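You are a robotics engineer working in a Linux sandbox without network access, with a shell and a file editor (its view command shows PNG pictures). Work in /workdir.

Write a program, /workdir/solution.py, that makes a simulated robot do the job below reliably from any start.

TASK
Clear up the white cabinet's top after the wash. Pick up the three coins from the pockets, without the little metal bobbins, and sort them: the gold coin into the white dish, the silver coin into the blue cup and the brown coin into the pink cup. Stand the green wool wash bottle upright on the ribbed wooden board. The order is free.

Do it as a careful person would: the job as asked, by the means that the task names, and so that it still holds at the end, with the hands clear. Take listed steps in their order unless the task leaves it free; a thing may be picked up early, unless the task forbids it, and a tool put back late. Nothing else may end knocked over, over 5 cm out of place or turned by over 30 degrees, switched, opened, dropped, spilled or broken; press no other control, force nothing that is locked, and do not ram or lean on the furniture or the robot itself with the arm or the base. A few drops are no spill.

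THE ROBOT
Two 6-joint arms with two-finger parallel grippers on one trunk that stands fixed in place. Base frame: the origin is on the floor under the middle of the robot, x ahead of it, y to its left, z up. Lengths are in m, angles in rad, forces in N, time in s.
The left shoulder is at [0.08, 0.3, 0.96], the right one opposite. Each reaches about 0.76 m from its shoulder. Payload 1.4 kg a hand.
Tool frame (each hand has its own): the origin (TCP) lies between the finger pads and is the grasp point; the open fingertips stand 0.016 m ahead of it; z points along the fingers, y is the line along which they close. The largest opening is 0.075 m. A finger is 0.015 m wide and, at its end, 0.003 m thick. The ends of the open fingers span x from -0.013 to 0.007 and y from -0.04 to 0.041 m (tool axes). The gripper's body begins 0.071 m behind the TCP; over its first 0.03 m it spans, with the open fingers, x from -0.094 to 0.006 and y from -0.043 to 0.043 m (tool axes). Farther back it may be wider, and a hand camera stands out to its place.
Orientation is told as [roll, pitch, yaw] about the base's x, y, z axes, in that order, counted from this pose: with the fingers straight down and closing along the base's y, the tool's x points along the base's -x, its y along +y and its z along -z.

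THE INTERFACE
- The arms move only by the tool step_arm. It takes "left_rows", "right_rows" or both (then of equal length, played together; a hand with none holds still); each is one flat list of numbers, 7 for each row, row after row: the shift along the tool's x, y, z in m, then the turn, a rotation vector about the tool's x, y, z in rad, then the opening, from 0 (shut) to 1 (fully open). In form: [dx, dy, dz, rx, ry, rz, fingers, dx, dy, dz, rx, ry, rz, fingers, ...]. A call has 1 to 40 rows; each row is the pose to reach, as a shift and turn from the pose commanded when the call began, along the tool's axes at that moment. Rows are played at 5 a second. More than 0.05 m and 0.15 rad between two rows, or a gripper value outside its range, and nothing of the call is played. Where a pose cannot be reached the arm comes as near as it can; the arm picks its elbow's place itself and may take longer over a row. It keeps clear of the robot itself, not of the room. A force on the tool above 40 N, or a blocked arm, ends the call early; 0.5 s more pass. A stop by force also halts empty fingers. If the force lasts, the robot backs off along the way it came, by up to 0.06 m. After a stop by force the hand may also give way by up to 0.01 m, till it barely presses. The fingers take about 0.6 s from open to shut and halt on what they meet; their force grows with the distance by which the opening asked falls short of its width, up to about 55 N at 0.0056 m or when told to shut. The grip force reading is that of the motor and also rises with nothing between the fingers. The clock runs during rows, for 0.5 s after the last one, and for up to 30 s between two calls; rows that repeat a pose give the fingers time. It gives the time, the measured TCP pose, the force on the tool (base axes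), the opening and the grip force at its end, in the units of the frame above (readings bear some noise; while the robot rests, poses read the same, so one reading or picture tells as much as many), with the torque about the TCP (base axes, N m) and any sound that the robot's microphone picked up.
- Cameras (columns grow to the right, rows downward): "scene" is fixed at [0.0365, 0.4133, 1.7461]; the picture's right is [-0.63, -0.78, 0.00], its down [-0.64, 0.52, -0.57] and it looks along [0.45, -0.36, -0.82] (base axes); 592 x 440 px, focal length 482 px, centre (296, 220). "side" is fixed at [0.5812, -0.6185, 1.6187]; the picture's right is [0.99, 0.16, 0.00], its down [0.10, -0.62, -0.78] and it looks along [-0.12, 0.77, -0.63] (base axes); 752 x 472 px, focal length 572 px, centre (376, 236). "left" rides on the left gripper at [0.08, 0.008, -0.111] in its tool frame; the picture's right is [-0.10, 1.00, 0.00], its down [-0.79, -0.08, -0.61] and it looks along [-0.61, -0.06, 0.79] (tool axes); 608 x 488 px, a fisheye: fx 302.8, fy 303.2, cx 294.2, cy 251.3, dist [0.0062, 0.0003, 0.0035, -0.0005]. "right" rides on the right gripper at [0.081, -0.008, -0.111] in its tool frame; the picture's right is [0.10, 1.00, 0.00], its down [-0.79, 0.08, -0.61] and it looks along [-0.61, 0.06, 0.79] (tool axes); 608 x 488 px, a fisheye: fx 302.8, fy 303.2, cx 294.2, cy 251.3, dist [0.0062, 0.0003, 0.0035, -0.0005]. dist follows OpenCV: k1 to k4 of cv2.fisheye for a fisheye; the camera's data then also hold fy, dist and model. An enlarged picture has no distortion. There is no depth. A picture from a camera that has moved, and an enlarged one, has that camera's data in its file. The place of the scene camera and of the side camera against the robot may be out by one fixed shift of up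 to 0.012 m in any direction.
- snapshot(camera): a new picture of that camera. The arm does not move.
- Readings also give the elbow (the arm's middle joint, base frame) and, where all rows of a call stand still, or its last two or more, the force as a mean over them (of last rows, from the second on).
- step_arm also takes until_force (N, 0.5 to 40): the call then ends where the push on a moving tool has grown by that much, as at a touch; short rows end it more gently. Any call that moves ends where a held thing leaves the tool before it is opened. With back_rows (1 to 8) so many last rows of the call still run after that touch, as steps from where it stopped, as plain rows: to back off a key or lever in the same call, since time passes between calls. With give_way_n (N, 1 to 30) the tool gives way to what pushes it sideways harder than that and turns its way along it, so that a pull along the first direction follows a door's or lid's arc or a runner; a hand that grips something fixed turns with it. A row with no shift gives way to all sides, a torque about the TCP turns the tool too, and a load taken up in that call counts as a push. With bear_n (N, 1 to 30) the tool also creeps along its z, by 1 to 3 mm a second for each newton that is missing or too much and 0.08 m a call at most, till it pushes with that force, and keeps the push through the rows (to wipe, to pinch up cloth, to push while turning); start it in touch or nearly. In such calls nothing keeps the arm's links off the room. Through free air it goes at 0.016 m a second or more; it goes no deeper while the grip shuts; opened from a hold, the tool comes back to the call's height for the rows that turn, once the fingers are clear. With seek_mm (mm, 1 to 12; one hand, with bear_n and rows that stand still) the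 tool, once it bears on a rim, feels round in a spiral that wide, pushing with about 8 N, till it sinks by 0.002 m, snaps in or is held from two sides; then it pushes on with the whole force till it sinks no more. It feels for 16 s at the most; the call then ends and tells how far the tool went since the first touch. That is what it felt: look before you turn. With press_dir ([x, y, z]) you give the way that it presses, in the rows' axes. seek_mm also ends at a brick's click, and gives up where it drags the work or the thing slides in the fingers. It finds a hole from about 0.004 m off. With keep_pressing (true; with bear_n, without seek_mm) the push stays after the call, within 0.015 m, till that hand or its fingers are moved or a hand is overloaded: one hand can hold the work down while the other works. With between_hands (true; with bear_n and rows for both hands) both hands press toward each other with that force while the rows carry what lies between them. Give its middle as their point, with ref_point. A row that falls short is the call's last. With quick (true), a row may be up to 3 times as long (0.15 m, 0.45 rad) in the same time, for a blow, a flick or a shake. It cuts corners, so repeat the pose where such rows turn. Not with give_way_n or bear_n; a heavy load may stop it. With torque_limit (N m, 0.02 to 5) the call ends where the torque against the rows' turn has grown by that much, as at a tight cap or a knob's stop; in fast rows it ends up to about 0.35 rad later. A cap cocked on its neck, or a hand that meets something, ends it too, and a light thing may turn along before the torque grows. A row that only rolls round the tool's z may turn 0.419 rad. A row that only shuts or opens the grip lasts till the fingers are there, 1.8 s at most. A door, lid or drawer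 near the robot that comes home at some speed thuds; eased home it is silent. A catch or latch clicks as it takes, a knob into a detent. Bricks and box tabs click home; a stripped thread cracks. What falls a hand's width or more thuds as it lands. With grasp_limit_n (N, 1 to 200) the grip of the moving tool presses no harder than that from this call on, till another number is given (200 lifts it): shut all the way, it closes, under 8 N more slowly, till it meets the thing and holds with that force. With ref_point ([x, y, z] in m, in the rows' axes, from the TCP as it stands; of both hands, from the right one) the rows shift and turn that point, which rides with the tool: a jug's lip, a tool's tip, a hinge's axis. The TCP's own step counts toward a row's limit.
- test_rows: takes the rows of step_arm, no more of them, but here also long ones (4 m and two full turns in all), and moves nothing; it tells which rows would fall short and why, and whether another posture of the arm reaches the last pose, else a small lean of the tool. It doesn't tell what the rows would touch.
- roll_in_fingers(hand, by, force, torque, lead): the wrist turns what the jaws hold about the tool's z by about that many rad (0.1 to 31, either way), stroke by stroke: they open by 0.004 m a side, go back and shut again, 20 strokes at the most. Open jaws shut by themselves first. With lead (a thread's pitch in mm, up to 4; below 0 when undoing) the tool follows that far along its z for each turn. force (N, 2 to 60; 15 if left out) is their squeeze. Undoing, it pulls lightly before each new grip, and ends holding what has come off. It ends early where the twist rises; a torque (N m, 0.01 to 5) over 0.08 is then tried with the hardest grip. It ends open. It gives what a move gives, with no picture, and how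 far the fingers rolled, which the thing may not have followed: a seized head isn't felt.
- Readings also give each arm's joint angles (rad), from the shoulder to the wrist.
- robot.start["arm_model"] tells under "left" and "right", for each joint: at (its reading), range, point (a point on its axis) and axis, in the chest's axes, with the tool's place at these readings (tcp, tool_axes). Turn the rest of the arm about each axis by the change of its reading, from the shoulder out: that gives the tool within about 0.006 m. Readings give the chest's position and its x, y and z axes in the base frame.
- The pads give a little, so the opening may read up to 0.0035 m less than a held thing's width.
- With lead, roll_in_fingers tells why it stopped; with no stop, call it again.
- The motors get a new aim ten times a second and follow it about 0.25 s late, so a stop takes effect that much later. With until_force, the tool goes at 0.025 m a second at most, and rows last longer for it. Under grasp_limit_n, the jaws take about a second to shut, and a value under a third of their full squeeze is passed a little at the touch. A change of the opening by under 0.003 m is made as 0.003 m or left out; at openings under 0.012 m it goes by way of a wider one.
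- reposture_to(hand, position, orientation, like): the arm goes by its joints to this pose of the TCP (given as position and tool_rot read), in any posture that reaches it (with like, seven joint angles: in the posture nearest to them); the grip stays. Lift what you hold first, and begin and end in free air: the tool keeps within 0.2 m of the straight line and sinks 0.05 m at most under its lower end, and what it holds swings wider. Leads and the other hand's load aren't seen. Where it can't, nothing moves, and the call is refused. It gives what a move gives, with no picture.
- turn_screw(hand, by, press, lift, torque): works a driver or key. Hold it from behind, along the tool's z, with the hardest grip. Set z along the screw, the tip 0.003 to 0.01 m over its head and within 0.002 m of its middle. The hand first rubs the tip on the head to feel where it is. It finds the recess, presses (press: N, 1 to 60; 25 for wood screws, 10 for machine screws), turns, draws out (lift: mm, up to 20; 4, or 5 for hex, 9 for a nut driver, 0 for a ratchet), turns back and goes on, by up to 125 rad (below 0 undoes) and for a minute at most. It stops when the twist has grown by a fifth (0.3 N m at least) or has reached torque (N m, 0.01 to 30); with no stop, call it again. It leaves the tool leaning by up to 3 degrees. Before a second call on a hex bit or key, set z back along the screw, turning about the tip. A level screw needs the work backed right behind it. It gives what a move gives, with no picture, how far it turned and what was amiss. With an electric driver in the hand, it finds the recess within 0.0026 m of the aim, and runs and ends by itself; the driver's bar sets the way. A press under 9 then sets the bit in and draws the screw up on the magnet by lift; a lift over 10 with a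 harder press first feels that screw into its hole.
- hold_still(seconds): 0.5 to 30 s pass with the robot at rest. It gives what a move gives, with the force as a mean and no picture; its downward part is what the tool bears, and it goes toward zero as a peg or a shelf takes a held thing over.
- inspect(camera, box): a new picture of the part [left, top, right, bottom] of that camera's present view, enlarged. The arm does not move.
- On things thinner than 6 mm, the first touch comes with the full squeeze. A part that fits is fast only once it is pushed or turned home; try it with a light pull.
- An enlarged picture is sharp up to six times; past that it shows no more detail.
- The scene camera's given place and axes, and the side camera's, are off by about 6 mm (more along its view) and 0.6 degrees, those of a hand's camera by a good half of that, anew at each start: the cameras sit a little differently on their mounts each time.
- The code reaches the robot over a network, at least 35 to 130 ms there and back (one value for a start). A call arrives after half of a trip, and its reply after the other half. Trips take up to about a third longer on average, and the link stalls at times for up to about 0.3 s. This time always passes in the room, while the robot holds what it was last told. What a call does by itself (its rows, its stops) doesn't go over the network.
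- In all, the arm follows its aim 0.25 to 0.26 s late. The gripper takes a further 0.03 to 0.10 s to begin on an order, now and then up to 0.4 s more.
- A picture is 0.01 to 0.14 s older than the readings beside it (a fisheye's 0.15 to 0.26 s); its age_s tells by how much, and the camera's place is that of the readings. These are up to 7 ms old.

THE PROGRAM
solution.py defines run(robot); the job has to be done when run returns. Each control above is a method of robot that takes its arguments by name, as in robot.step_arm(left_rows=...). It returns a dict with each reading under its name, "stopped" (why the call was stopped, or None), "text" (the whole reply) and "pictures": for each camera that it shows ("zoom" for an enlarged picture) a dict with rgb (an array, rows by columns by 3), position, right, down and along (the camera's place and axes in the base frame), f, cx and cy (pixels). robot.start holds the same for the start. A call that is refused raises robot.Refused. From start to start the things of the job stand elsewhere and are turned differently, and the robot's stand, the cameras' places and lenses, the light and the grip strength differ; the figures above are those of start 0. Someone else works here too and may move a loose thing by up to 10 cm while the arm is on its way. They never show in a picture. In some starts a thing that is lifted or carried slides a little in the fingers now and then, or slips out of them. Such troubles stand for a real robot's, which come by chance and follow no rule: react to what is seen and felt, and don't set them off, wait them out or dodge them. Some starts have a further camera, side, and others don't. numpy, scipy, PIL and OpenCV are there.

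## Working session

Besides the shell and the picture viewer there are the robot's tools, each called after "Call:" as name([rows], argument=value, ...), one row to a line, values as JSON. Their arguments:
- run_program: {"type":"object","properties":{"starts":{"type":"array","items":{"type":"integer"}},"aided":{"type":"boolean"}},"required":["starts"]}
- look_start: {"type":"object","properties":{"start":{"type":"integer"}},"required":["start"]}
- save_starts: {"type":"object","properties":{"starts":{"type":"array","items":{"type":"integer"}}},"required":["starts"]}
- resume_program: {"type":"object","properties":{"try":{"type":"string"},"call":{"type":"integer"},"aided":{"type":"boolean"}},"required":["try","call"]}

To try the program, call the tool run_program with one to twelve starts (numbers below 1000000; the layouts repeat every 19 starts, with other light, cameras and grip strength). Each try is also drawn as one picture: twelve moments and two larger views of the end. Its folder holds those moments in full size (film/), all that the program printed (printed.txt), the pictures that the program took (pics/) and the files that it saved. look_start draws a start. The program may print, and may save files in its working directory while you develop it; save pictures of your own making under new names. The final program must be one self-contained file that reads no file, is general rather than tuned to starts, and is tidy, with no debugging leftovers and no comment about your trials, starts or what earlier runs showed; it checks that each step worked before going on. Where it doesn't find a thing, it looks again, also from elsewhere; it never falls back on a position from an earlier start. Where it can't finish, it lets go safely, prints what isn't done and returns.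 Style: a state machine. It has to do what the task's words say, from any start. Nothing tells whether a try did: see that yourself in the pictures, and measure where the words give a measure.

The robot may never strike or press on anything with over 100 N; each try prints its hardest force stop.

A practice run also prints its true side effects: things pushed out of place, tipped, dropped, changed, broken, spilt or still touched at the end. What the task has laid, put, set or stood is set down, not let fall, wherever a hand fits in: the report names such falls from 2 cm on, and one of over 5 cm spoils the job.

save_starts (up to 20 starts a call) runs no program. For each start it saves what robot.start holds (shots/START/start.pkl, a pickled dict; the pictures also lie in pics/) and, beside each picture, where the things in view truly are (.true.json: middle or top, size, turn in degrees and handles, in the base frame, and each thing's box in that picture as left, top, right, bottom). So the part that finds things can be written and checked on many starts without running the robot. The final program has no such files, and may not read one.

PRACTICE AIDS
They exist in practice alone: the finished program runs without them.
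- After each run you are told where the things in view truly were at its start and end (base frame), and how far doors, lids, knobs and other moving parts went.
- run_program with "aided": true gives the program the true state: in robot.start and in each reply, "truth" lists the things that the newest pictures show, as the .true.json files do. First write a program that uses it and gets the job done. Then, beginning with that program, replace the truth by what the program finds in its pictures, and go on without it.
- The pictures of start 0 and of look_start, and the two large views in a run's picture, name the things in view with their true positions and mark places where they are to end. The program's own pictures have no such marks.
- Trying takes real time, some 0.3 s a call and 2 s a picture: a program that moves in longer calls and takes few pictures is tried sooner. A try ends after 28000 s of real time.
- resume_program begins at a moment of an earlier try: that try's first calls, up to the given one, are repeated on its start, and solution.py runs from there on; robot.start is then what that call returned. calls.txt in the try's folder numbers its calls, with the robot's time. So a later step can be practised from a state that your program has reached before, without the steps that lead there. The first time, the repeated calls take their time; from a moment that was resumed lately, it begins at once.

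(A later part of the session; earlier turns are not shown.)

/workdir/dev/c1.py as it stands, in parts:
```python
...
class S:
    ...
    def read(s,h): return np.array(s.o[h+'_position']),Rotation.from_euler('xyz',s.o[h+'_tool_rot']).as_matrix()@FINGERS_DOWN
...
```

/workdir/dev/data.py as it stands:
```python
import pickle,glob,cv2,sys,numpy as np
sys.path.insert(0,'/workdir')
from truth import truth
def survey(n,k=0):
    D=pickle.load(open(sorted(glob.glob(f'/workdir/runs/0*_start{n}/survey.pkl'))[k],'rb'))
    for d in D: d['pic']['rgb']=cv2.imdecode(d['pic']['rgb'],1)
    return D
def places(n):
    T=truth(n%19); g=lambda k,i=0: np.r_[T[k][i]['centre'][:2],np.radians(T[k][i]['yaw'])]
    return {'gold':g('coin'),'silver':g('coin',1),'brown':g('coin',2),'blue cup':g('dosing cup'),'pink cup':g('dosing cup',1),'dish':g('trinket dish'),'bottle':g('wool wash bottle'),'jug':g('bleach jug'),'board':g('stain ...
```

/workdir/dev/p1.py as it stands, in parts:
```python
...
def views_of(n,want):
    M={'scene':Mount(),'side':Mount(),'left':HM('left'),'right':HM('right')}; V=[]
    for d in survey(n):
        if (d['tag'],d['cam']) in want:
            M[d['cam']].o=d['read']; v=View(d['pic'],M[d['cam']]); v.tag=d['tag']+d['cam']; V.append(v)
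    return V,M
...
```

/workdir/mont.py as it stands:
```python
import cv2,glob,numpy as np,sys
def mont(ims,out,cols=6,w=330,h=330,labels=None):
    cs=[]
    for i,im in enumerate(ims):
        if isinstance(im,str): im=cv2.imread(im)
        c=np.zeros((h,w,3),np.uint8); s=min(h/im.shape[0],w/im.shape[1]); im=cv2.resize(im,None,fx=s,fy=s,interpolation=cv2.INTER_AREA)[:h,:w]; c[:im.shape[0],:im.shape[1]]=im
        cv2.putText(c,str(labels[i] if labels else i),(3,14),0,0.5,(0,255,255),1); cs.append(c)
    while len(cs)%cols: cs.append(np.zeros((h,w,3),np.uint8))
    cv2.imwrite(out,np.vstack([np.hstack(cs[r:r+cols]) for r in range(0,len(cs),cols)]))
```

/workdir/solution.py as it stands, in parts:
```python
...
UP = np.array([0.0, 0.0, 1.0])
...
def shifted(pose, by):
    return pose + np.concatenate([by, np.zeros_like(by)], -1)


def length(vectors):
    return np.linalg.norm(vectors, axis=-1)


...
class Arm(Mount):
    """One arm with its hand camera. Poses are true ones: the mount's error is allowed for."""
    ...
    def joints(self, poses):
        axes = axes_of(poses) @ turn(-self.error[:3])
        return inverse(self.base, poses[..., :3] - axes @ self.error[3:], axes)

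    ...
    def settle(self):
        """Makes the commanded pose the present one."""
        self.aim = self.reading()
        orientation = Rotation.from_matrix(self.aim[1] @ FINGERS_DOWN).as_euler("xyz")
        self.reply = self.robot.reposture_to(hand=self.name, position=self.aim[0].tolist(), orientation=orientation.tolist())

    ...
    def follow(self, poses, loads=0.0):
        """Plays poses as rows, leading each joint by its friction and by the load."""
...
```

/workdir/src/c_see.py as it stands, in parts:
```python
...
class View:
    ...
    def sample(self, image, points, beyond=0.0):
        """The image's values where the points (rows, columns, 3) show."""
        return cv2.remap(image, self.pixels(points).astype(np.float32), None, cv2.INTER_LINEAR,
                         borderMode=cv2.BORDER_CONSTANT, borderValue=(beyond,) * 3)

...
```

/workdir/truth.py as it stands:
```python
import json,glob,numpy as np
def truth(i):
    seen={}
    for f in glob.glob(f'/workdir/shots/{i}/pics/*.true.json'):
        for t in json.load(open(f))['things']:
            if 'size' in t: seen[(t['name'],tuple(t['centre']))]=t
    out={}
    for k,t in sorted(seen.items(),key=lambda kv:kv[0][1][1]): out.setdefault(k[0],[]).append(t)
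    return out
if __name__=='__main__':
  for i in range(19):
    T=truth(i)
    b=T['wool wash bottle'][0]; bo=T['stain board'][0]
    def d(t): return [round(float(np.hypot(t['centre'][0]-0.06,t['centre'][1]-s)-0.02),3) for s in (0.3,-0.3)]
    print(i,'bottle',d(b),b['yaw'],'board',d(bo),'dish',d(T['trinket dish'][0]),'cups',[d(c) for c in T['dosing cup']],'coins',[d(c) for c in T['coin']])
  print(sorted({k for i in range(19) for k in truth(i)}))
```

Call:
run_program(starts=[58,69], aided=true)

```text
start 58: the program ran to its end; ended at 128 s after 112 calls; force stops 2, the hardest at 40 N; side effects: key dish coin3 is still touched; picture: runs/022_start58/film.png
truly, at the start (base frame, m): coin middle [0.46, -0.115, 0.883], turned -90.0 degrees; trinket dish middle [0.504, -0.23, 0.882], turned 19.0 degrees; coin middle [0.44, -0.035, 0.883], turned -90.0 degrees; dosing cup middle [0.512, 0.019, 0.901], turned 74.0 degrees; coin middle [0.44, 0.045, 0.883], turned -90.0 degrees; dosing cup middle [0.454, 0.103, 0.901], turned 91.0 degrees; wool wash bottle middle [0.805, 0.112, 0.993], turned -175.0 degrees; stain board middle [0.455, 0.299, 0.879], turned -173.0 degrees; steel bobbin middle [0.46, -0.115, 0.876], turned -90.0 degrees; bobbin middle [0.44, 0.045, 0.876], turned -90.0 degrees; steel bobbin middle [0.44, -0.035, 0.876], turned -90.0 degrees; washer cancel button middle [0.33, 0.614, 0.75], slid to -0.0 (shut 0.0, open 0.004); bleach jug middle [0.62, 0.369, 1.053], turned -90.0 degrees; washer start button middle [0.33, 0.662, 0.75], slid to -0.0 (shut 0.0, open 0.004); butane regulator middle [0.587, 0.295, 0.609], turned to 0.0 degrees (shut 90.0, open 0.0); floor cleaner bottle middle [0.452, -0.053, 0.58], turned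 -93.0 degrees
truly, at the end (base frame, m): coin middle [0.46, -0.115, 0.883], turned -90.0 degrees; trinket dish middle [0.504, -0.23, 0.882], turned 19.0 degrees; coin middle [0.44, -0.035, 0.883], turned -90.0 degrees; dosing cup middle [0.513, 0.015, 0.901], turned 76.0 degrees; coin middle [0.607, -0.073, 1.097], turned -128.0 degrees; dosing cup middle [0.512, 0.134, 0.901], turned 92.0 degrees; wool wash bottle middle [0.805, 0.112, 0.993], turned -175.0 degrees; stain board middle [0.455, 0.299, 0.879], turned -173.0 degrees; steel bobbin middle [0.46, -0.115, 0.876], turned -90.0 degrees; wool wash bottle cap middle [0.8, 0.112, 1.128], turned -175.0 degrees; steel bobbin middle [0.44, -0.035, 0.876], turned -90.0 degrees; bobbin middle [0.44, 0.045, 0.876], turned -90.0 degrees; bleach jug middle [0.62, 0.369, 1.053], turned -90.0 degrees
truly, parts that move: washer cancel button slides from 0 (shut) to 4 (open) mm: -0 at the start, -0 to -0 on the way, -0 at the end; washer start button slides from 0 (shut) to 4 (open) mm: -0 at the start, -0 to -0 on the way, -0 at the end; butane regulator turns from 90 (shut) to 0 (open) degrees: 0 at the start, 0 to 0 on the way, 0 at the end; hot tap turns from 0 (shut) to 120 (open) degrees: 0 at the start, 0 to 0 on the way, 0 at the end

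start 69: the program ran to its end; ended at 126 s after 112 calls; force stops 0; side effects: key dish coin3 is still touched; picture: runs/022_start69/film.png
truly, at the start (base frame, m): coin middle [0.532, -0.15, 0.883], turned -90.0 degrees; trinket dish middle [0.761, -0.171, 0.882], turned -135.0 degrees; coin middle [0.512, -0.07, 0.883], turned -90.0 degrees; dosing cup middle [0.592, -0.142, 0.901], turned -85.0 degrees; coin middle [0.512, 0.01, 0.883], turned -90.0 degrees; dosing cup middle [0.576, 0.048, 0.901], turned 81.0 degrees; wool wash bottle middle [0.718, 0.151, 0.993], turned -19.0 degrees; stain board middle [0.476, 0.204, 0.879], turned -93.0 degrees; steel bobbin middle [0.532, -0.15, 0.876], turned -90.0 degrees; steel bobbin middle [0.512, -0.07, 0.876], turned -90.0 degrees; bobbin middle [0.512, 0.01, 0.876], turned -90.0 degrees; bleach jug middle [0.62, 0.419, 1.053], turned -90.0 degrees; washer cancel button middle [0.33, 0.664, 0.75], slid to -0.0 (shut 0.0, open 0.004); butane regulator middle [0.587, 0.345, 0.609], turned to 0.0 degrees (shut 90.0, open 0.0); washer start button middle [0.33, 0.712, 0.75], slid to -0.0 (shut 0.0, open 0.004)
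truly, at the end (base frame, m): coin middle [0.532, -0.15, 0.883], turned -90.0 degrees; trinket dish middle [0.761, -0.171, 0.882], turned -135.0 degrees; coin middle [0.512, -0.07, 0.883], turned -90.0 degrees; dosing cup middle [0.592, -0.142, 0.901], turned -85.0 degrees; coin middle [0.567, -0.073, 1.126], turned -120.0 degrees; dosing cup middle [0.576, 0.048, 0.901], turned 81.0 degrees; wool wash bottle middle [0.718, 0.151, 0.993], turned -19.0 degrees; stain board middle [0.476, 0.204, 0.879], turned -93.0 degrees; steel bobbin middle [0.512, -0.07, 0.876], turned -90.0 degrees; steel bobbin middle [0.532, -0.15, 0.876], turned -90.0 degrees; bobbin middle [0.512, 0.01, 0.876], turned -90.0 degrees; wool wash bottle cap middle [0.723, 0.15, 1.128], turned -19.0 degrees
truly, parts that move: washer cancel button slides from 0 (shut) to 4 (open) mm: -0 at the start, -0 to -0 on the way, -0 at the end; butane regulator turns from 90 (shut) to 0 (open) degrees: 0 at the start, 0 to 0 on the way, 0 at the end; washer start button slides from 0 (shut) to 4 (open) mm: -0 at the start, -0 to -0 on the way, -0 at the end; hot tap turns from 0 (shut) to 120 (open) degrees: 0 at the start, 0 to 0 on the way, 0 at the end
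```

```bash
cd /workdir && cat runs/022_start58/log.txt | cut -c1-120; cat runs/022_start69/log.txt | awk '{ if ($1=="None") printf " | %s %s", $(NF-2), $NF; else printf "\n%s", $0 }' | cut -c1-200
```

```text
left coin [ -2.389 -17.409   7.826] 0.46 tool [-11.671 -13.776  46.371]
left coin [ -3.66  -18.386   5.417] 0.47 tool [ 5.346 -1.508 33.239]
left coin [ -5.699 -16.409   4.298] 0.43 tool [0.313 1.013 8.892]
gap 0.0231
there 40.1 [-0.619  0.607  1.636 -0.896  0.001  0.008] radial 28 up -30
move 1.20 41.9 [-0.617  0.684  1.433 -0.827 -0.006 -0.002] radial 30 up -28
    still 43.9 [-0.617  0.684  1.432 -0.827 -0.006 -0.002] radial 29 up -27
move 1.00 45.7 [-0.622  0.795  1.243 -0.75   0.002 -0.001] radial 29 up -28
    still 47.8 [-0.622  0.796  1.242 -0.75  -0.    -0.002] radial 29 up -28
move 0.90 49.5 [-0.621  0.855  1.137 -0.704 -0.001 -0.002] radial 28 up -28
    still 51.6 [-0.621  0.855  1.137 -0.704 -0.001 -0.002] radial 28 up -29
move 0.80 53.3 [-0.621  0.909  1.04  -0.663 -0.001  0.001] radial 29 up -28
    still 55.4 [-0.621  0.909  1.04  -0.663 -0.001  0.001] radial 29 up -28
move 0.70 57.2 [-0.621  0.958  0.948 -0.619 -0.     0.002] radial 28 up -28
    still 59.2 [-0.621  0.958  0.947 -0.619 -0.     0.002] radial 28 up -28
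move 0.60 61.0 [-0.621  1.016  0.836 -0.566 -0.     0.002] radial 27 up -29
    still 63.0 [-0.621  1.016  0.835 -0.565 -0.     0.002] radial 27 up -29
move 0.50 64.8 [-0.621  1.062  0.749 -0.527  0.     0.002] radial 25 up -30
    still 66.9 [-0.621  1.062  0.749 -0.527  0.     0.002] radial 25 up -30
move 0.40 68.6 [-0.621  1.117  0.644 -0.477 -0.001  0.001] radial 22 up -30
    still 70.7 [-0.621  1.117  0.644 -0.477 -0.001  0.001] radial 22 up -30
move 0.30 72.5 [-0.621  1.17   0.542 -0.422 -0.     0.001] radial 16 up -31
    still 74.7 [-0.621  1.169  0.544 -0.425 -0.001  0.001] radial 16 up -32
the left arm stopped: stopped in row 6 (left hand): the force on the tool passed its limit at 40 N (the readings are fro
move 0.20 76.3 [-0.622  1.246  0.513 -0.378 -0.001  0.001] radial 10 up -44
    still 78.3 [-0.622  1.244  0.508 -0.377  0.     0.001] radial 11 up -35
the left arm stopped: stopped in row 6 (left hand): the force on the tool passed its limit at 40 N (the readings are fro
move 0.10 80.0 [-0.62   1.194  0.514 -0.387 -0.001  0.001] radial 14 up -47
    still 82.0 [-0.62   1.192  0.52  -0.391 -0.002  0.001] radial 15 up -35
jump 1.00 in 6 84.0 [-0.619  0.796  1.245 -0.751 -0.003  0.001] radial 36 up 38
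       None [-0.619  0.796  1.245 -0.751 -0.003  0.001] radial 33 up 42
       None [-0.619  0.796  1.245 -0.751 -0.003  0.001] radial 28 up 54
       None [-0.619  0.796  1.245 -0.751 -0.003  0.001] radial 26 up 56
       None [-0.619  0.796  1.245 -0.751 -0.003  0.001] radial 28 up 38
       None [-0.619  0.796  1.245 -0.751 -0.003  0.001] radial 28 up 28
       None [-0.619  0.796  1.245 -0.751 -0.003  0.001] radial 28 up 16
       None [-0.619  0.796  1.245 -0.751 -0.003  0.001] radial 28 up 7
       None [-0.619  0.796  1.245 -0.751 -0.003  0.001] radial 27 up -3
    still 87.8 [-0.62   0.779  1.254 -0.768 -0.001  0.002] radial 30 up -30
jump 0.50 in 3 89.2 [-0.619  1.024  0.782 -0.55  -0.003 -0.001] radial 28 up -45
       None [-0.619  1.024  0.782 -0.55  -0.003 -0.001] radial 27 up -33
       None [-0.619  1.024  0.782 -0.55  -0.003 -0.001] radial 27 up -25
       None [-0.619  1.024  0.782 -0.55  -0.003 -0.001] radial 27 up -23
       None [-0.619  1.024  0.782 -0.55  -0.003 -0.001] radial 27 up -20
       None [-0.619  1.024  0.782 -0.55  -0.003 -0.001] radial 27 up -20
       None [-0.619  1.024  0.782 -0.55  -0.003 -0.001] radial 27 up -20
       None [-0.619  1.024  0.782 -0.55  -0.003 -0.001] radial 27 up -20
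       None [-0.619  1.024  0.782 -0.55  -0.003 -0.001] radial 27 up -20
    still 92.9 [-0.62   1.028  0.754 -0.544 -0.001 -0.   ] radial 27 up -29
jump 1.40 in 6 94.8 [-0.622  0.533  1.643 -0.932  0.003  0.001] radial 30 up -24
       None [-0.622  0.533  1.643 -0.932  0.003  0.001] radial 30 up -32
       None [-0.622  0.533  1.643 -0.932  0.003  0.001] radial 29 up -32
       None [-0.622  0.533  1.643 -0.932  0.003  0.001] radial 29 up -32
       None [-0.622  0.533  1.643 -0.932  0.003  0.001] radial 29 up -32
       None [-0.622  0.533  1.643 -0.932  0.003  0.001] radial 29 up -32
       None [-0.622  0.533  1.643 -0.932  0.003  0.001] radial 29 up -32
       None [-0.622  0.533  1.643 -0.932  0.003  0.001] radial 29 up -32
       None [-0.622  0.533  1.643 -0.932  0.003  0.001] radial 29 up -32
    still 98.5 [-0.622  0.532  1.653 -0.932  0.002  0.001] radial 29 up -28
jump 0.70 in 4 100.0 [-0.62   0.93   0.958 -0.639 -0.003 -0.   ] radial 29 up -28
       None [-0.62   0.93   0.958 -0.639 -0.003 -0.   ] radial 29 up -28
       None [-0.62   0.93   0.958 -0.639 -0.003 -0.   ] radial 29 up -28
       None [-0.62   0.93   0.958 -0.639 -0.003 -0.   ] radial 29 up -28
       None [-0.62   0.93   0.958 -0.639 -0.003 -0.   ] radial 29 up -28
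       None [-0.62   0.93   0.958 -0.639 -0.003 -0.   ] radial 29 up -28
       None [-0.62   0.93   0.958 -0.639 -0.003 -0.   ] radial 29 up -28
       None [-0.62   0.93   0.958 -0.639 -0.003 -0.   ] radial 29 up -28
       None [-0.62   0.93   0.958 -0.639 -0.003 -0.   ] radial 29 up -28
    still 103.8 [-0.62   0.931  0.957 -0.64  -0.003 -0.   ] radial 29 up -28
jump 1.40 in 16 107.7 [-0.621  0.539  1.651 -0.932  0.005  0.   ] radial 30 up -28
       None [-0.621  0.539  1.651 -0.932  0.005  0.   ] radial 30 up -28
       None [-0.621  0.539  1.651 -0.932  0.005  0.   ] radial 30 up -28
       None [-0.621  0.539  1.651 -0.932  0.005  0.   ] radial 30 up -28
       None [-0.621  0.539  1.651 -0.932  0.005  0.   ] radial 30 up -28
       None [-0.621  0.539  1.651 -0.932  0.005  0.   ] radial 30 up -28
       None [-0.621  0.539  1.651 -0.932  0.005  0.   ] radial 30 up -28
       None [-0.621  0.539  1.651 -0.932  0.005  0.   ] radial 30 up -28
       None [-0.621  0.539  1.651 -0.932  0.005  0.   ] radial 30 up -28
    still 111.4 [-0.621  0.539  1.651 -0.932  0.005  0.   ] radial 30 up -28
jump 0.40 in 20 116.2 [-0.62   1.083  0.668 -0.502 -0.005 -0.   ] radial 24 up -30
       None [-0.62   1.083  0.668 -0.502 -0.005 -0.   ] radial 23 up -24
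       None [-0.62   1.083  0.668 -0.502 -0.005 -0.   ] radial 23 up -23
       None [-0.62   1.083  0.668 -0.502 -0.005 -0.   ] radial 23 up -23
       None [-0.62   1.083  0.668 -0.502 -0.005 -0.   ] radial 23 up -23
       None [-0.62   1.083  0.668 -0.502 -0.005 -0.   ] radial 23 up -23
       None [-0.62   1.083  0.668 -0.502 -0.005 -0.   ] radial 23 up -23
       None [-0.62   1.083  0.668 -0.502 -0.005 -0.   ] radial 23 up -23
       None [-0.62   1.083  0.668 -0.502 -0.005 -0.   ] radial 23 up -23
    still 119.9 [-0.621  1.085  0.647 -0.491 -0.003  0.   ] radial 24 up -29
jump 1.40 in 20 124.7 [-0.622  0.54   1.655 -0.94   0.008  0.002] radial 30 up -28
       None [-0.622  0.54   1.655 -0.94   0.008  0.002] radial 30 up -28
       None [-0.622  0.54   1.655 -0.94   0.008  0.002] radial 30 up -28
       None [-0.622  0.54   1.655 -0.94   0.008  0.002] radial 30 up -28
       None [-0.622  0.54   1.655 -0.94   0.008  0.002] radial 30 up -28
       None [-0.622  0.54   1.655 -0.94   0.008  0.002] radial 30 up -28
       None [-0.622  0.54   1.655 -0.94   0.008  0.002] radial 30 up -28
       None [-0.622  0.54   1.655 -0.94   0.008  0.002] radial 30 up -28
       None [-0.622  0.54   1.655 -0.94   0.008  0.002] radial 30 up -28
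    still 128.4 [-0.622  0.539  1.655 -0.94   0.008  0.001] radial 30 up -28

left coin [ 0.882  9.132 -5.137] 0.37 tool [ 3.945  8.561 55.696]
left coin [ 4.249 10.418 -5.684] 0.38 tool [-1.687  3.86  30.894]
left coin [ 5.794  9.93  -4.931] 0.37 tool [3.075 1.184 9.172]
gap 0.023
there 37.3 [-0.623  0.561  1.662 -0.897  0.008 -0.009] radial -7 up 18
move 1.20 39.1 [-0.62   0.681  1.443 -0.829  0.004 -0.002] radial -7 up 18
    still 41.1 [-0.62   0.682  1.44  -0.827  0.004 -0.002] radial -8 up 18
move 1.00 42.9 [-0.62   0.798  1.24  -0.743  0.004 -0.002] radial -7 up 18
    still 44.9 [-0.62   0.798  1.239 -0.742  0.007 -0.002] radial -7 up 18
move 0.90 46.7 [-0.62   0.853  1.138 -0.696  0.004 -0.002] radial -7 up 18
    still 48.7 [-0.62   0.854  1.138 -0.699  0.004 -0.002] radial -7 up 18
move 0.80 50.5 [-0.62   0.91   1.036 -0.652  0.004 -0.002] radial -8 up 18
    still 52.5 [-0.62   0.909  1.035 -0.651  0.004 -0.002] radial -7 up 18
move 0.70 54.3 [-0.62   0.963  0.934 -0.602  0.007 -0.001] radial -8 up 17
    still 56.3 [-0.62   0.963  0.934 -0.602  0.006 -0.001] radial -8 up 17
move 0.60 58.1 [-0.621  1.015  0.839 -0.561  0.007 -0.001] radial -8 up 17
    still 60.1 [-0.62   1.015  0.839 -0.561  0.006 -0.001] radial -8 up 17
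move 0.50 62.1 [-0.62   1.066  0.742 -0.515  0.005 -0.001] radial -9 up 17
    still 64.1 [-0.62   1.066  0.742 -0.515  0.005 -0.001] radial -9 up 17
move 0.40 65.9 [-0.62   1.119  0.636 -0.46   0.004 -0.001] radial -10 up 16
    still 67.9 [-0.62   1.119  0.636 -0.46   0.004 -0.001] radial -10 up 16
move 0.30 69.7 [-0.619  1.172  0.531 -0.408  0.003 -0.001] radial -12 up 16
    still 71.8 [-0.62   1.172  0.531 -0.408  0.006 -0.001] radial -11 up 16
move 0.20 73.5 [-0.62   1.244  0.413 -0.343  0.005 -0.001] radial -14 up 14
    still 75.6 [-0.619  1.242  0.418 -0.346  0.005 -0.001] radial -14 up 14
move 0.10 77.3 [-0.618  1.284  0.355 -0.298 -0.005  0.004] radial -18 up 14
    still 79.4 [-0.619  1.284  0.357 -0.299 -0.003  0.005] radial -17 up 14
jump 1.00 in 6 81.3 [-0.618  0.762  1.274 -0.773  0.    -0.003] radial -33 up -72 | -29 -73 | -25 -82 | -21 -81 | -18 -70 | -17 -61 | -15 -52 | -13 -41 | -12 -31
    still 85.1 [-0.618  0.765  1.267 -0.763  0.    -0.003] radial -8 up 18
jump 0.50 in 3 86.5 [-0.623  1.072  0.701 -0.494  0.004  0.003] radial -8 up 20 | -8 15 | -8 15 | -8 15 | -8 15 | -8 15 | -8 15 | -8 15 | -8 15
    still 90.1 [-0.623  1.072  0.707 -0.495  0.001  0.003] radial -8 up 18
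jump 1.40 in 6 92.1 [-0.615  0.562  1.64  -0.903 -0.    -0.004] radial -7 up 18 | -7 18 | -7 18 | -7 18 | -7 18 | -7 18 | -7 18 | -7 18 | -7 18
    still 95.8 [-0.615  0.562  1.64  -0.903 -0.    -0.004] radial -7 up 18
jump 0.70 in 4 97.3 [-0.623  0.96   0.935 -0.597  0.004  0.001] radial -7 up 17 | -7 17 | -7 17 | -7 17 | -7 17 | -7 17 | -7 17 | -7 17 | -7 17
    still 101.2 [-0.623  0.961  0.935 -0.598  0.004  0.002] radial -7 up 17
jump 1.40 in 16 105.1 [-0.617  0.562  1.643 -0.905 -0.003  0.003] radial -7 up 18 | -7 18 | -7 18 | -7 18 | -7 18 | -7 18 | -7 18 | -7 18 | -7 18
    still 108.8 [-0.617  0.562  1.644 -0.906 -0.003  0.003] radial -7 up 18
jump 0.40 in 20 113.6 [-0.624  1.115  0.649 -0.475  0.005  0.003] radial -9 up 17 | -9 17 | -9 17 | -9 17 | -9 17 | -9 17 | -9 17 | -9 17 | -9 17
    still 117.3 [-0.624  1.115  0.648 -0.475  0.005  0.003] radial -9 up 17
jump 1.40 in 20 122.0 [-0.617  0.559  1.646 -0.903 -0.007 -0.004] radial -6 up 18 | -6 18 | -6 18 | -6 18 | -6 18 | -6 18 | -6 18 | -6 18 | -6 18
    still 125.7 [-0.617  0.559  1.646 -0.903 -0.007 -0.004] radial -7 up 18
```

View /workdir/runs/022_start58/film.png

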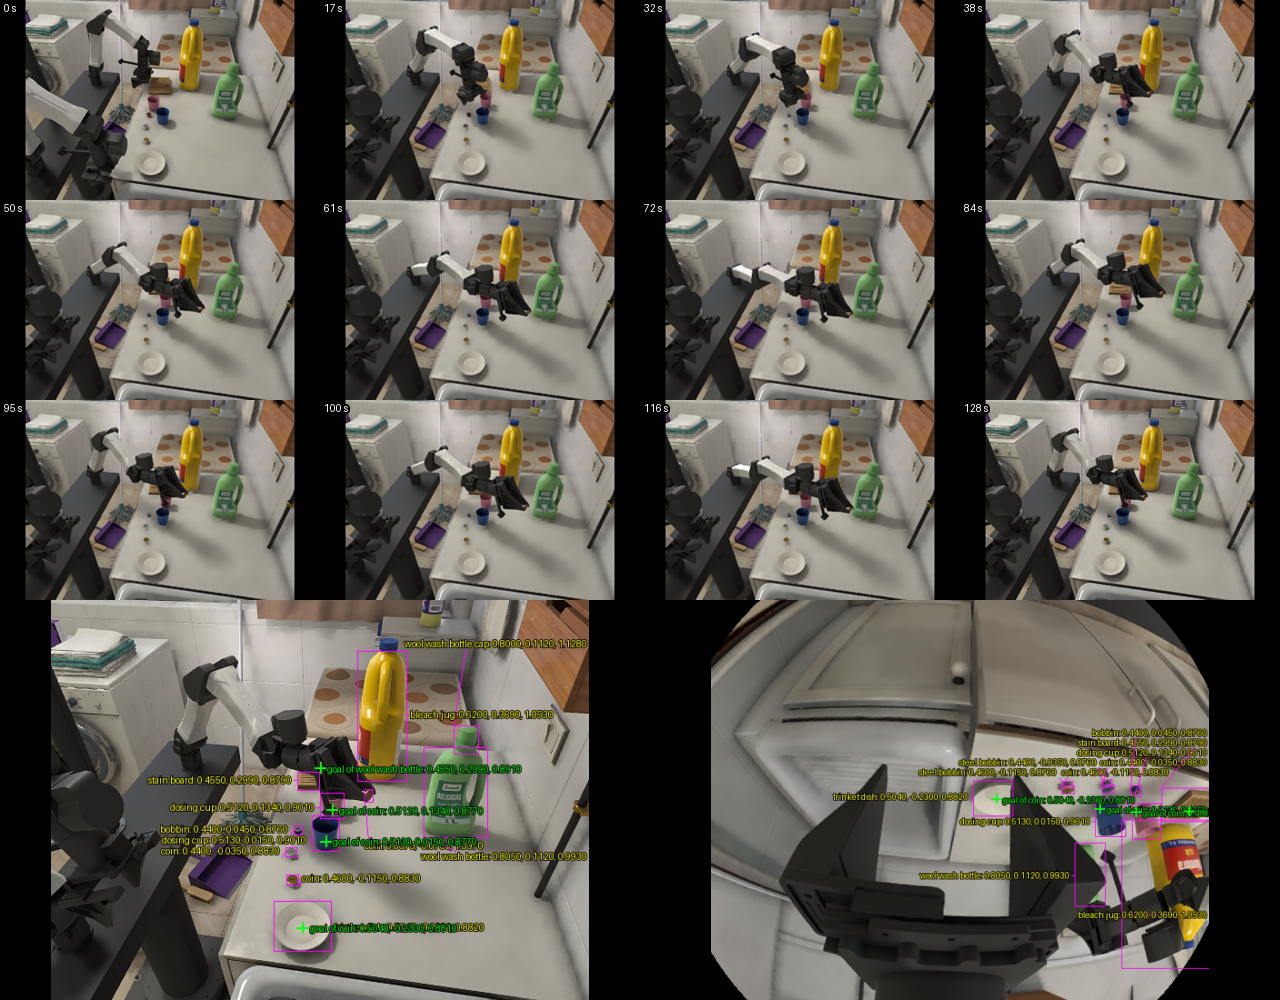

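```bash
cd /workdir && tail -5 runs/006_start0/calls.txt; cat > dev/h3.py <<'E'

np.set_printoptions(suppress=True,precision=3,linewidth=200)
def run(robot):
    A=Arm(robot,'left'); A.opening=0
    def show(tag):
        b=[t for t in A.reply['truth'] if t['name']=='wool wash bottle']
        print(tag,A.reply['t'],A.pose,A.joints(A.pose),A.gap,A.reply['left_force'],A.reply['stopped'],[(t['centre'],t['yaw'],t.get('tilt')) for t in b])
    show('start'); A.settle(); show('settled')
    p=A.pose; goal=np.r_[0.44,0.345,p[2]+0.018,0.1,0,p[5]]
    via=np.r_[0.52,0.17,p[2],-0.2,0,p[5]]
    up=UP*0.09
    path=[p,shifted(p,up),shifted(via,up),shifted(goal,UP*0.04),goal]
    poses=[p]
    for a,b in zip(path,path[1:]): poses+=list(np.linspace(a,b,int(length(b[:3]-a[:3])/0.035)+2)[1:])
    poses=np.array(poses+[goal]); loads=np.r_[[9.0]*(len(poses)-1),0]
    send=A.send; A.send=lambda rows:(print(len(rows)),send(rows,until_force=40))
    try: A.follow(poses,loads)
    except Trouble as e: print(e)
    show('end'); print(A.reply['text'][:300])
E
cat src/[a-d]_*.py dev/h3.py > solution.py
```

```text
41 56.0 s step_arm
42 56.0 s snapshot
43 56.1 s inspect
44 56.1 s snapshot
45 60.6 s step_arm
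```

Call:
resume_program(try="006_start0", call=24, aided=true)

```text
start 0: the program ran to its end; ended at 77 s after 2 calls; force stops 0; side effects: wool wash/cap is still touched; picture: runs/023_start0/film.png
truly, at the start (base frame, m): coin middle [0.46, -0.035, 0.883], turned -90.0 degrees; trinket dish middle [0.633, -0.052, 0.882], turned -148.0 degrees; coin middle [0.44, 0.045, 0.883], turned -90.0 degrees; dosing cup middle [0.668, 0.099, 0.901], turned -83.0 degrees; coin middle [0.44, 0.125, 0.883], turned -90.0 degrees; dosing cup middle [0.64, 0.184, 0.901], turned -104.0 degrees; wool wash bottle middle [0.743, 0.211, 0.993], turned 85.0 degrees; stain board middle [0.44, 0.345, 0.879], turned -117.0 degrees; bobbin middle [0.44, 0.125, 0.876], turned -90.0 degrees; steel bobbin middle [0.44, 0.045, 0.876], turned -90.0 degrees; steel bobbin middle [0.46, -0.035, 0.876], turned -90.0 degrees; washer cancel button middle [0.33, 0.614, 0.75], slid to -0.0 (shut 0.0, open 0.004); bleach jug middle [0.62, 0.369, 1.053], turned -90.0 degrees; washer start button middle [0.33, 0.662, 0.75], slid to -0.0 (shut 0.0, open 0.004); butane regulator middle [0.587, 0.295, 0.609], turned to 0.0 degrees (shut 90.0, open 0.0); limescale remover bottle middle [0.448, -0.146, 0.555], turned -94.0 degrees
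truly, at the end (base frame, m): coin middle [0.622, -0.049, 0.879], turned -83.0 degrees; trinket dish middle [0.633, -0.052, 0.882], turned -148.0 degrees; coin middle [0.44, 0.045, 0.883], turned -90.0 degrees; dosing cup middle [0.668, 0.099, 0.901], turned -83.0 degrees; coin middle [0.44, 0.125, 0.883], turned -90.0 degrees; dosing cup middle [0.64, 0.184, 0.901], turned -104.0 degrees; wool wash bottle middle [0.429, 0.352, 1.014], turned 79.0 degrees; stain board middle [0.44, 0.345, 0.879], turned -117.0 degrees; wool wash bottle cap middle [0.429, 0.349, 1.149], turned 79.0 degrees; bleach jug cap middle [0.62, 0.37, 1.227], turned -90.0 degrees; bleach jug middle [0.62, 0.369, 1.053], turned -90.0 degrees; steel bobbin middle [0.458, -0.037, 0.876], turned -90.0 degrees; bobbin middle [0.44, 0.125, 0.876], turned -90.0 degrees; steel bobbin middle [0.44, 0.045, 0.876], turned -90.0 degrees; limescale remover bottle middle [0.448, -0.146, 0.555], turned -94.0 degrees; floor cleaner bottle middle [0.452, -0.053, 0.58], turned -93.0 degrees
truly, parts that move: washer cancel button slides from 0 (shut) to 4 (open) mm: -0 at the start, -0 to -0 on the way, -0 at the end; washer start button slides from 0 (shut) to 4 (open) mm: -0 at the start, -0 to -0 on the way, -0 at the end; butane regulator turns from 90 (shut) to 0 (open) degrees: 0 at the start, 0 to 0 on the way, 0 at the end; washer wall switch turns from -7 (shut) to 7 (open) degrees: 7 at the start, 7 to 7 on the way, 7 at the end
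start 40.6 [ 0.754  0.218  1.11   0.235 -0.048  1.666] [-0.223  0.837  1.001 -0.373  0.46  -0.001] 0.0474 [-7.7, 1.2, -0.5] None [([0.743, 0.212, 0.993], 84.0, 0)]
settled 41.4 [ 0.753  0.217  1.111  0.232 -0.047  1.667] [-0.225  0.836  1.    -0.372  0.459  0.   ] 0.0474 [-3.4, 0.6, 0.0] None [([0.743, 0.212, 0.993], 84.0, 0)]
28
end 77.3 [ 0.441  0.347  1.129  0.114 -0.025  1.676] [ 0.134 -0.507  2.491 -0.518 -0.018 -0.027] 0.0474 [0.3, 2.0, 2.1] None [([0.429, 0.352, 1.014], 79.0, 3)]
t: 77.3
left_position: [0.441, 0.3473, 1.1288]
left_tool_rot: [-2.904, -1.463, 3.019]
left_force: [0.3, 2.0, 2.1]
left_moment: [-0.28, 0.1, -0.05]
left_finger_gap: 0.0474
left_grip_force: 54.5
left_joint angles: [-0.134, -0.506, 0.0, 2.492, -0.52, 1.555, 0.028]
left_elbow: [-0.0471, 0.2861, 1.191]
r
```

```bash
cd /workdir && cat > /tmp/v.py <<'E'
import sys; sys.path.insert(0,'dev'); sys.path.insert(0,'.')
from data import *
from mont import mont
ims=[];lab=[]
for n in(61,70):
    for d in survey(n):
        if (d['tag'],d['cam']) in(('A','left'),('A','right'),('0','scene')):
            ims.append(d['pic']['rgb'][...,::-1]); lab.append(f"{n}{d['tag']}{d['cam']}")
print([(d['tag'],d['cam']) for d in survey(61)])
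mont(ims,'m0.png',3,608,488,lab)
E
python /tmp/v.py
```

```text
[('0', 'scene'), ('0', 'side'), ('A', 'left'), ('Acoins', 'left'), ('A', 'right'), ('Acoins', 'right'), ('A', 'scene'), ('A', 'side'), ('B', 'left'), ('B', 'right')]
```

View /workdir/m0.png

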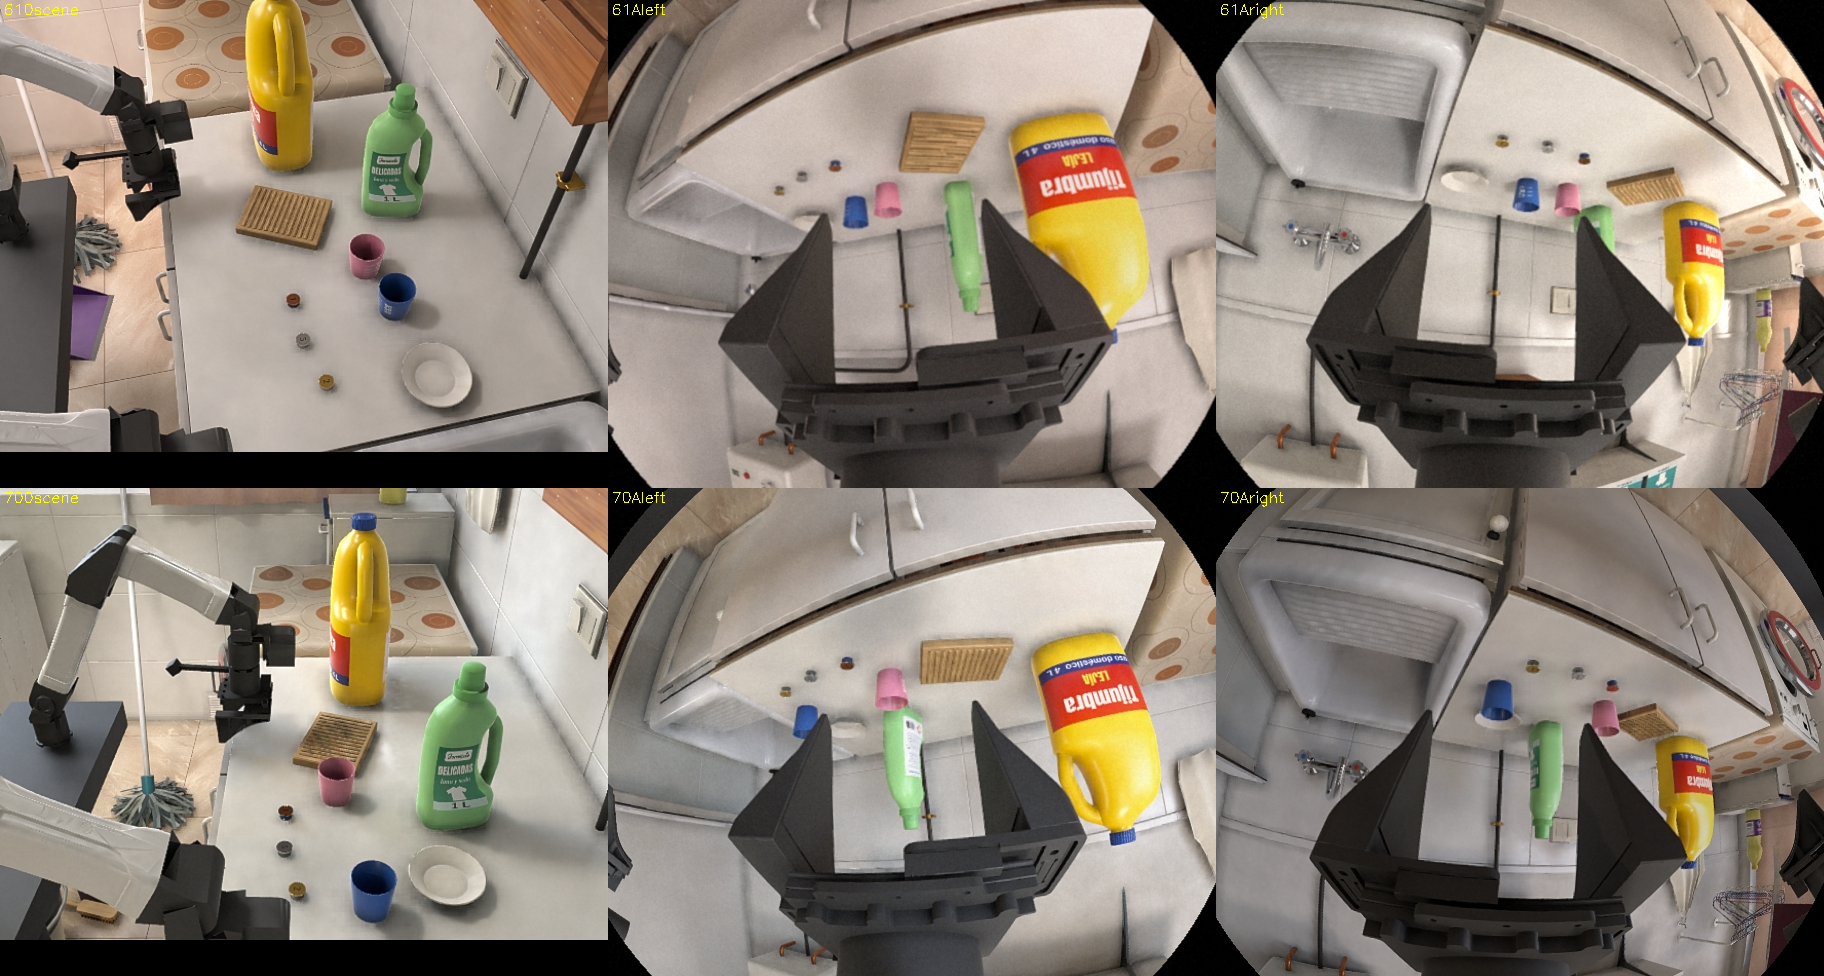

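```bash
cd /workdir && cat > /tmp/v.py <<'E'
import sys; sys.path.insert(0,'dev'); sys.path.insert(0,'.')
from data import *
from mont import mont
ims=[];lab=[]
for n in range(57,76):
    for d in survey(n):
        if (d['tag'],d['cam']) in(('A','scene'),):
            ims.append(d['pic']['rgb'][...,::-1]); lab.append(f"{n}{d['tag']}{d['cam']}"); print(n,np.round(d['pic']['position'],2),round(d['pic']['f']),d['pic']['rgb'].shape)
mont(ims,'m0.png',5,380,280,lab)
E
python /tmp/v.py
```

```text
57 [ 0.48 -0.69  1.52] 582 (440, 592, 3)
58 [ 0.61 -0.68  1.57] 455 (440, 592, 3)
59 [0.64 0.69 1.53] 520 (440, 592, 3)
60 [ 0.29 -0.42  1.81] 516 (440, 592, 3)
61 [ 0.46 -0.56  1.74] 584 (440, 592, 3)
62 [ 0.63 -0.41  1.79] 445 (440, 592, 3)
63 [0.28 0.49 1.69] 574 (440, 592, 3)
64 [ 0.61 -0.64  1.62] 446 (440, 592, 3)
65 [ 0.36 -0.55  1.71] 494 (440, 592, 3)
66 [ 0.65 -0.65  1.58] 501 (440, 592, 3)
67 [ 0.74 -0.66  1.58] 547 (440, 592, 3)
68 [0.62 0.57 1.71] 588 (440, 592, 3)
69 [ 0.49 -0.7   1.58] 562 (440, 592, 3)
70 [ 0.55 -0.67  1.56] 593 (440, 592, 3)
71 [0.4  0.63 1.65] 498 (440, 592, 3)
72 [0.47 0.85 1.65] 479 (440, 592, 3)
73 [ 0.47 -0.56  1.63] 478 (440, 592, 3)
74 [ 0.09 -0.37  1.79] 604 (440, 592, 3)
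75 [ 0.17 -0.69  1.98] 584 (440, 592, 3)
```

View /workdir/m0.png

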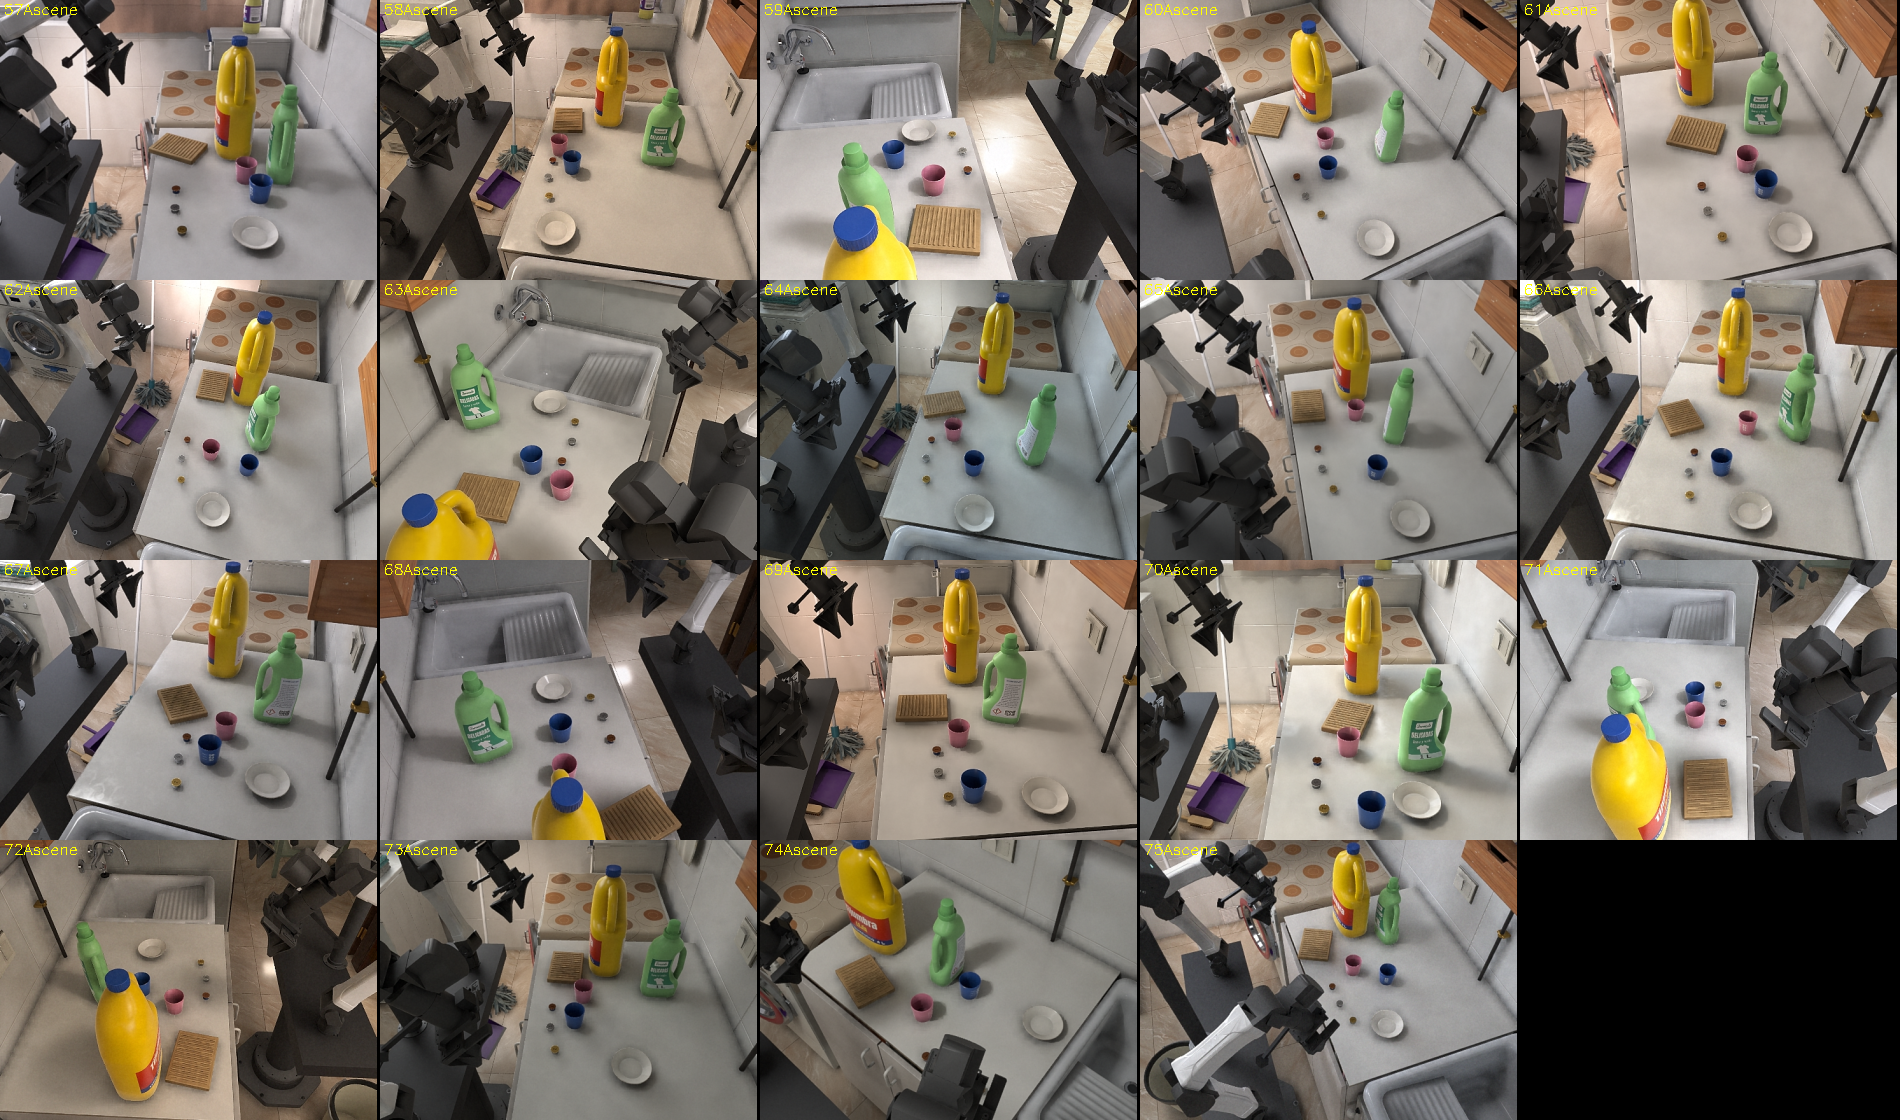

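```bash
cd /workdir && cat > dev/f1.py <<'E'
exec(open('dev/p1.py').read().split("if __name__")[0])
from mont import mont
step=0.0002; y,z=np.meshgrid(np.arange(-0.075,0.075,step),np.arange(0.03,-0.04,-step)); G=np.dstack([0*y+0.005,y,z])
acc={'left':[],'right':[]}
for n in range(57,76):
    V,M=views_of(n,[(t,c) for t in'AB' for c in('left','right')])
    for h in acc:
        ims=[v.sample(v.rgb.max(2),v.pivot+G@v.frame.T) for v in V if v.tag[1:]==h]
        acc[h].append(np.maximum(*ims))
pickle.dump(acc,open('/tmp/fing.pkl','wb'))
out=[]
for h in acc:
    m=np.mean([a>0.45 for a in acc[h]],0); im=cv2.cvtColor((m*255).astype(np.uint8),cv2.COLOR_GRAY2BGR)
    for a in acc[h]:
        cs,_=cv2.findContours((a<0.45).astype(np.uint8),cv2.RETR_LIST,cv2.CHAIN_APPROX_NONE); cv2.drawContours(im,cs,-1,(0,0,255),1)
    out+=[im,cv2.cvtColor((np.clip(acc[h][0],0,1)*255).astype(np.uint8),cv2.COLOR_GRAY2BGR)]
mont(out,'m0.png',2,750,350)
for h in acc:
  for a in acc[h]:
    d=a<0.45; r=[]
    for sl in(np.s_[:,100:375],np.s_[:,375:650]):
        lab,k=ndimage.label(d[sl]); big=lab==lab[-1][np.argmax(lab[-1]>0)+5]; top=np.argmax(big.any(1)); r+=[y[sl][top][big[top]].mean()*1000,z[top,0]*1000]
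    print(h,np.round(r,1),end=' | ')
  print()
E
python dev/f1.py
```

```text
left [-37.2  17.2  41.8  16.8] | left [-39.2  14.2  38.2  14. ] | left [-36.   16.   44.8  16.8] | left [-40.7  18.   42.6  18.8] | left [-40.4  23.2  44.   23.8] | left [-43.6  13.4  39.4  13.4] | left [-41.8  22.8  42.   23.6] | left [-41.3  -5.4  39.4  10.6] | left [-33.2  14.8  43.6  15. ] | left [-36.6  16.   42.8  16.2] | left [-36.   15.2  39.4  14.2] | left [-39.7  15.   39.   15. ] | left [-37.2  12.8  40.6  12. ] | left [-38.1  10.6  35.7  10.8] | left [-37.2  13.   39.2  12.2] | left [-37.9   9.4  34.4   9.8] | left [-41.2  10.2  33.5   9.8] | left [-37.6  11.   38.1  11.6] | left [-37.5  16.   41.9  16.8] | 
right [-40.6  17.4  39.7  16.2] | right [-43.6  24.2  41.7  24.2] | right [-42.2  16.6  38.   15.2] | right [-39.9  18.8  27.4  30. ] | right [-43.3  20.4  37.2  20.8] | right [-38.6  12.2  39.8  12.2] | right [-38.   13.8  36.   14. ] | right [-33.   14.4  45.1  14.4] | right [-37.8  12.6  41.6  13. ] | right [-36.6  17.   42.   16.6] | right [-39.7  21.2  42.7  22. ] | right [-41.3  21.4  46.1  21.6] | right [-44.6  22.8  43.1  22.8] | right [-38.1   4.2  35.9   3.8] | right [-35.8  13.2  37.6  13.6] | right [-38.1   9.8  37.2   9.6] | right [-39.2  13.   35.4  14. ] | right [-40.7  22.8  40.3  22.6] | right [-34.1   8.6  41.8   8.4] | 
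```

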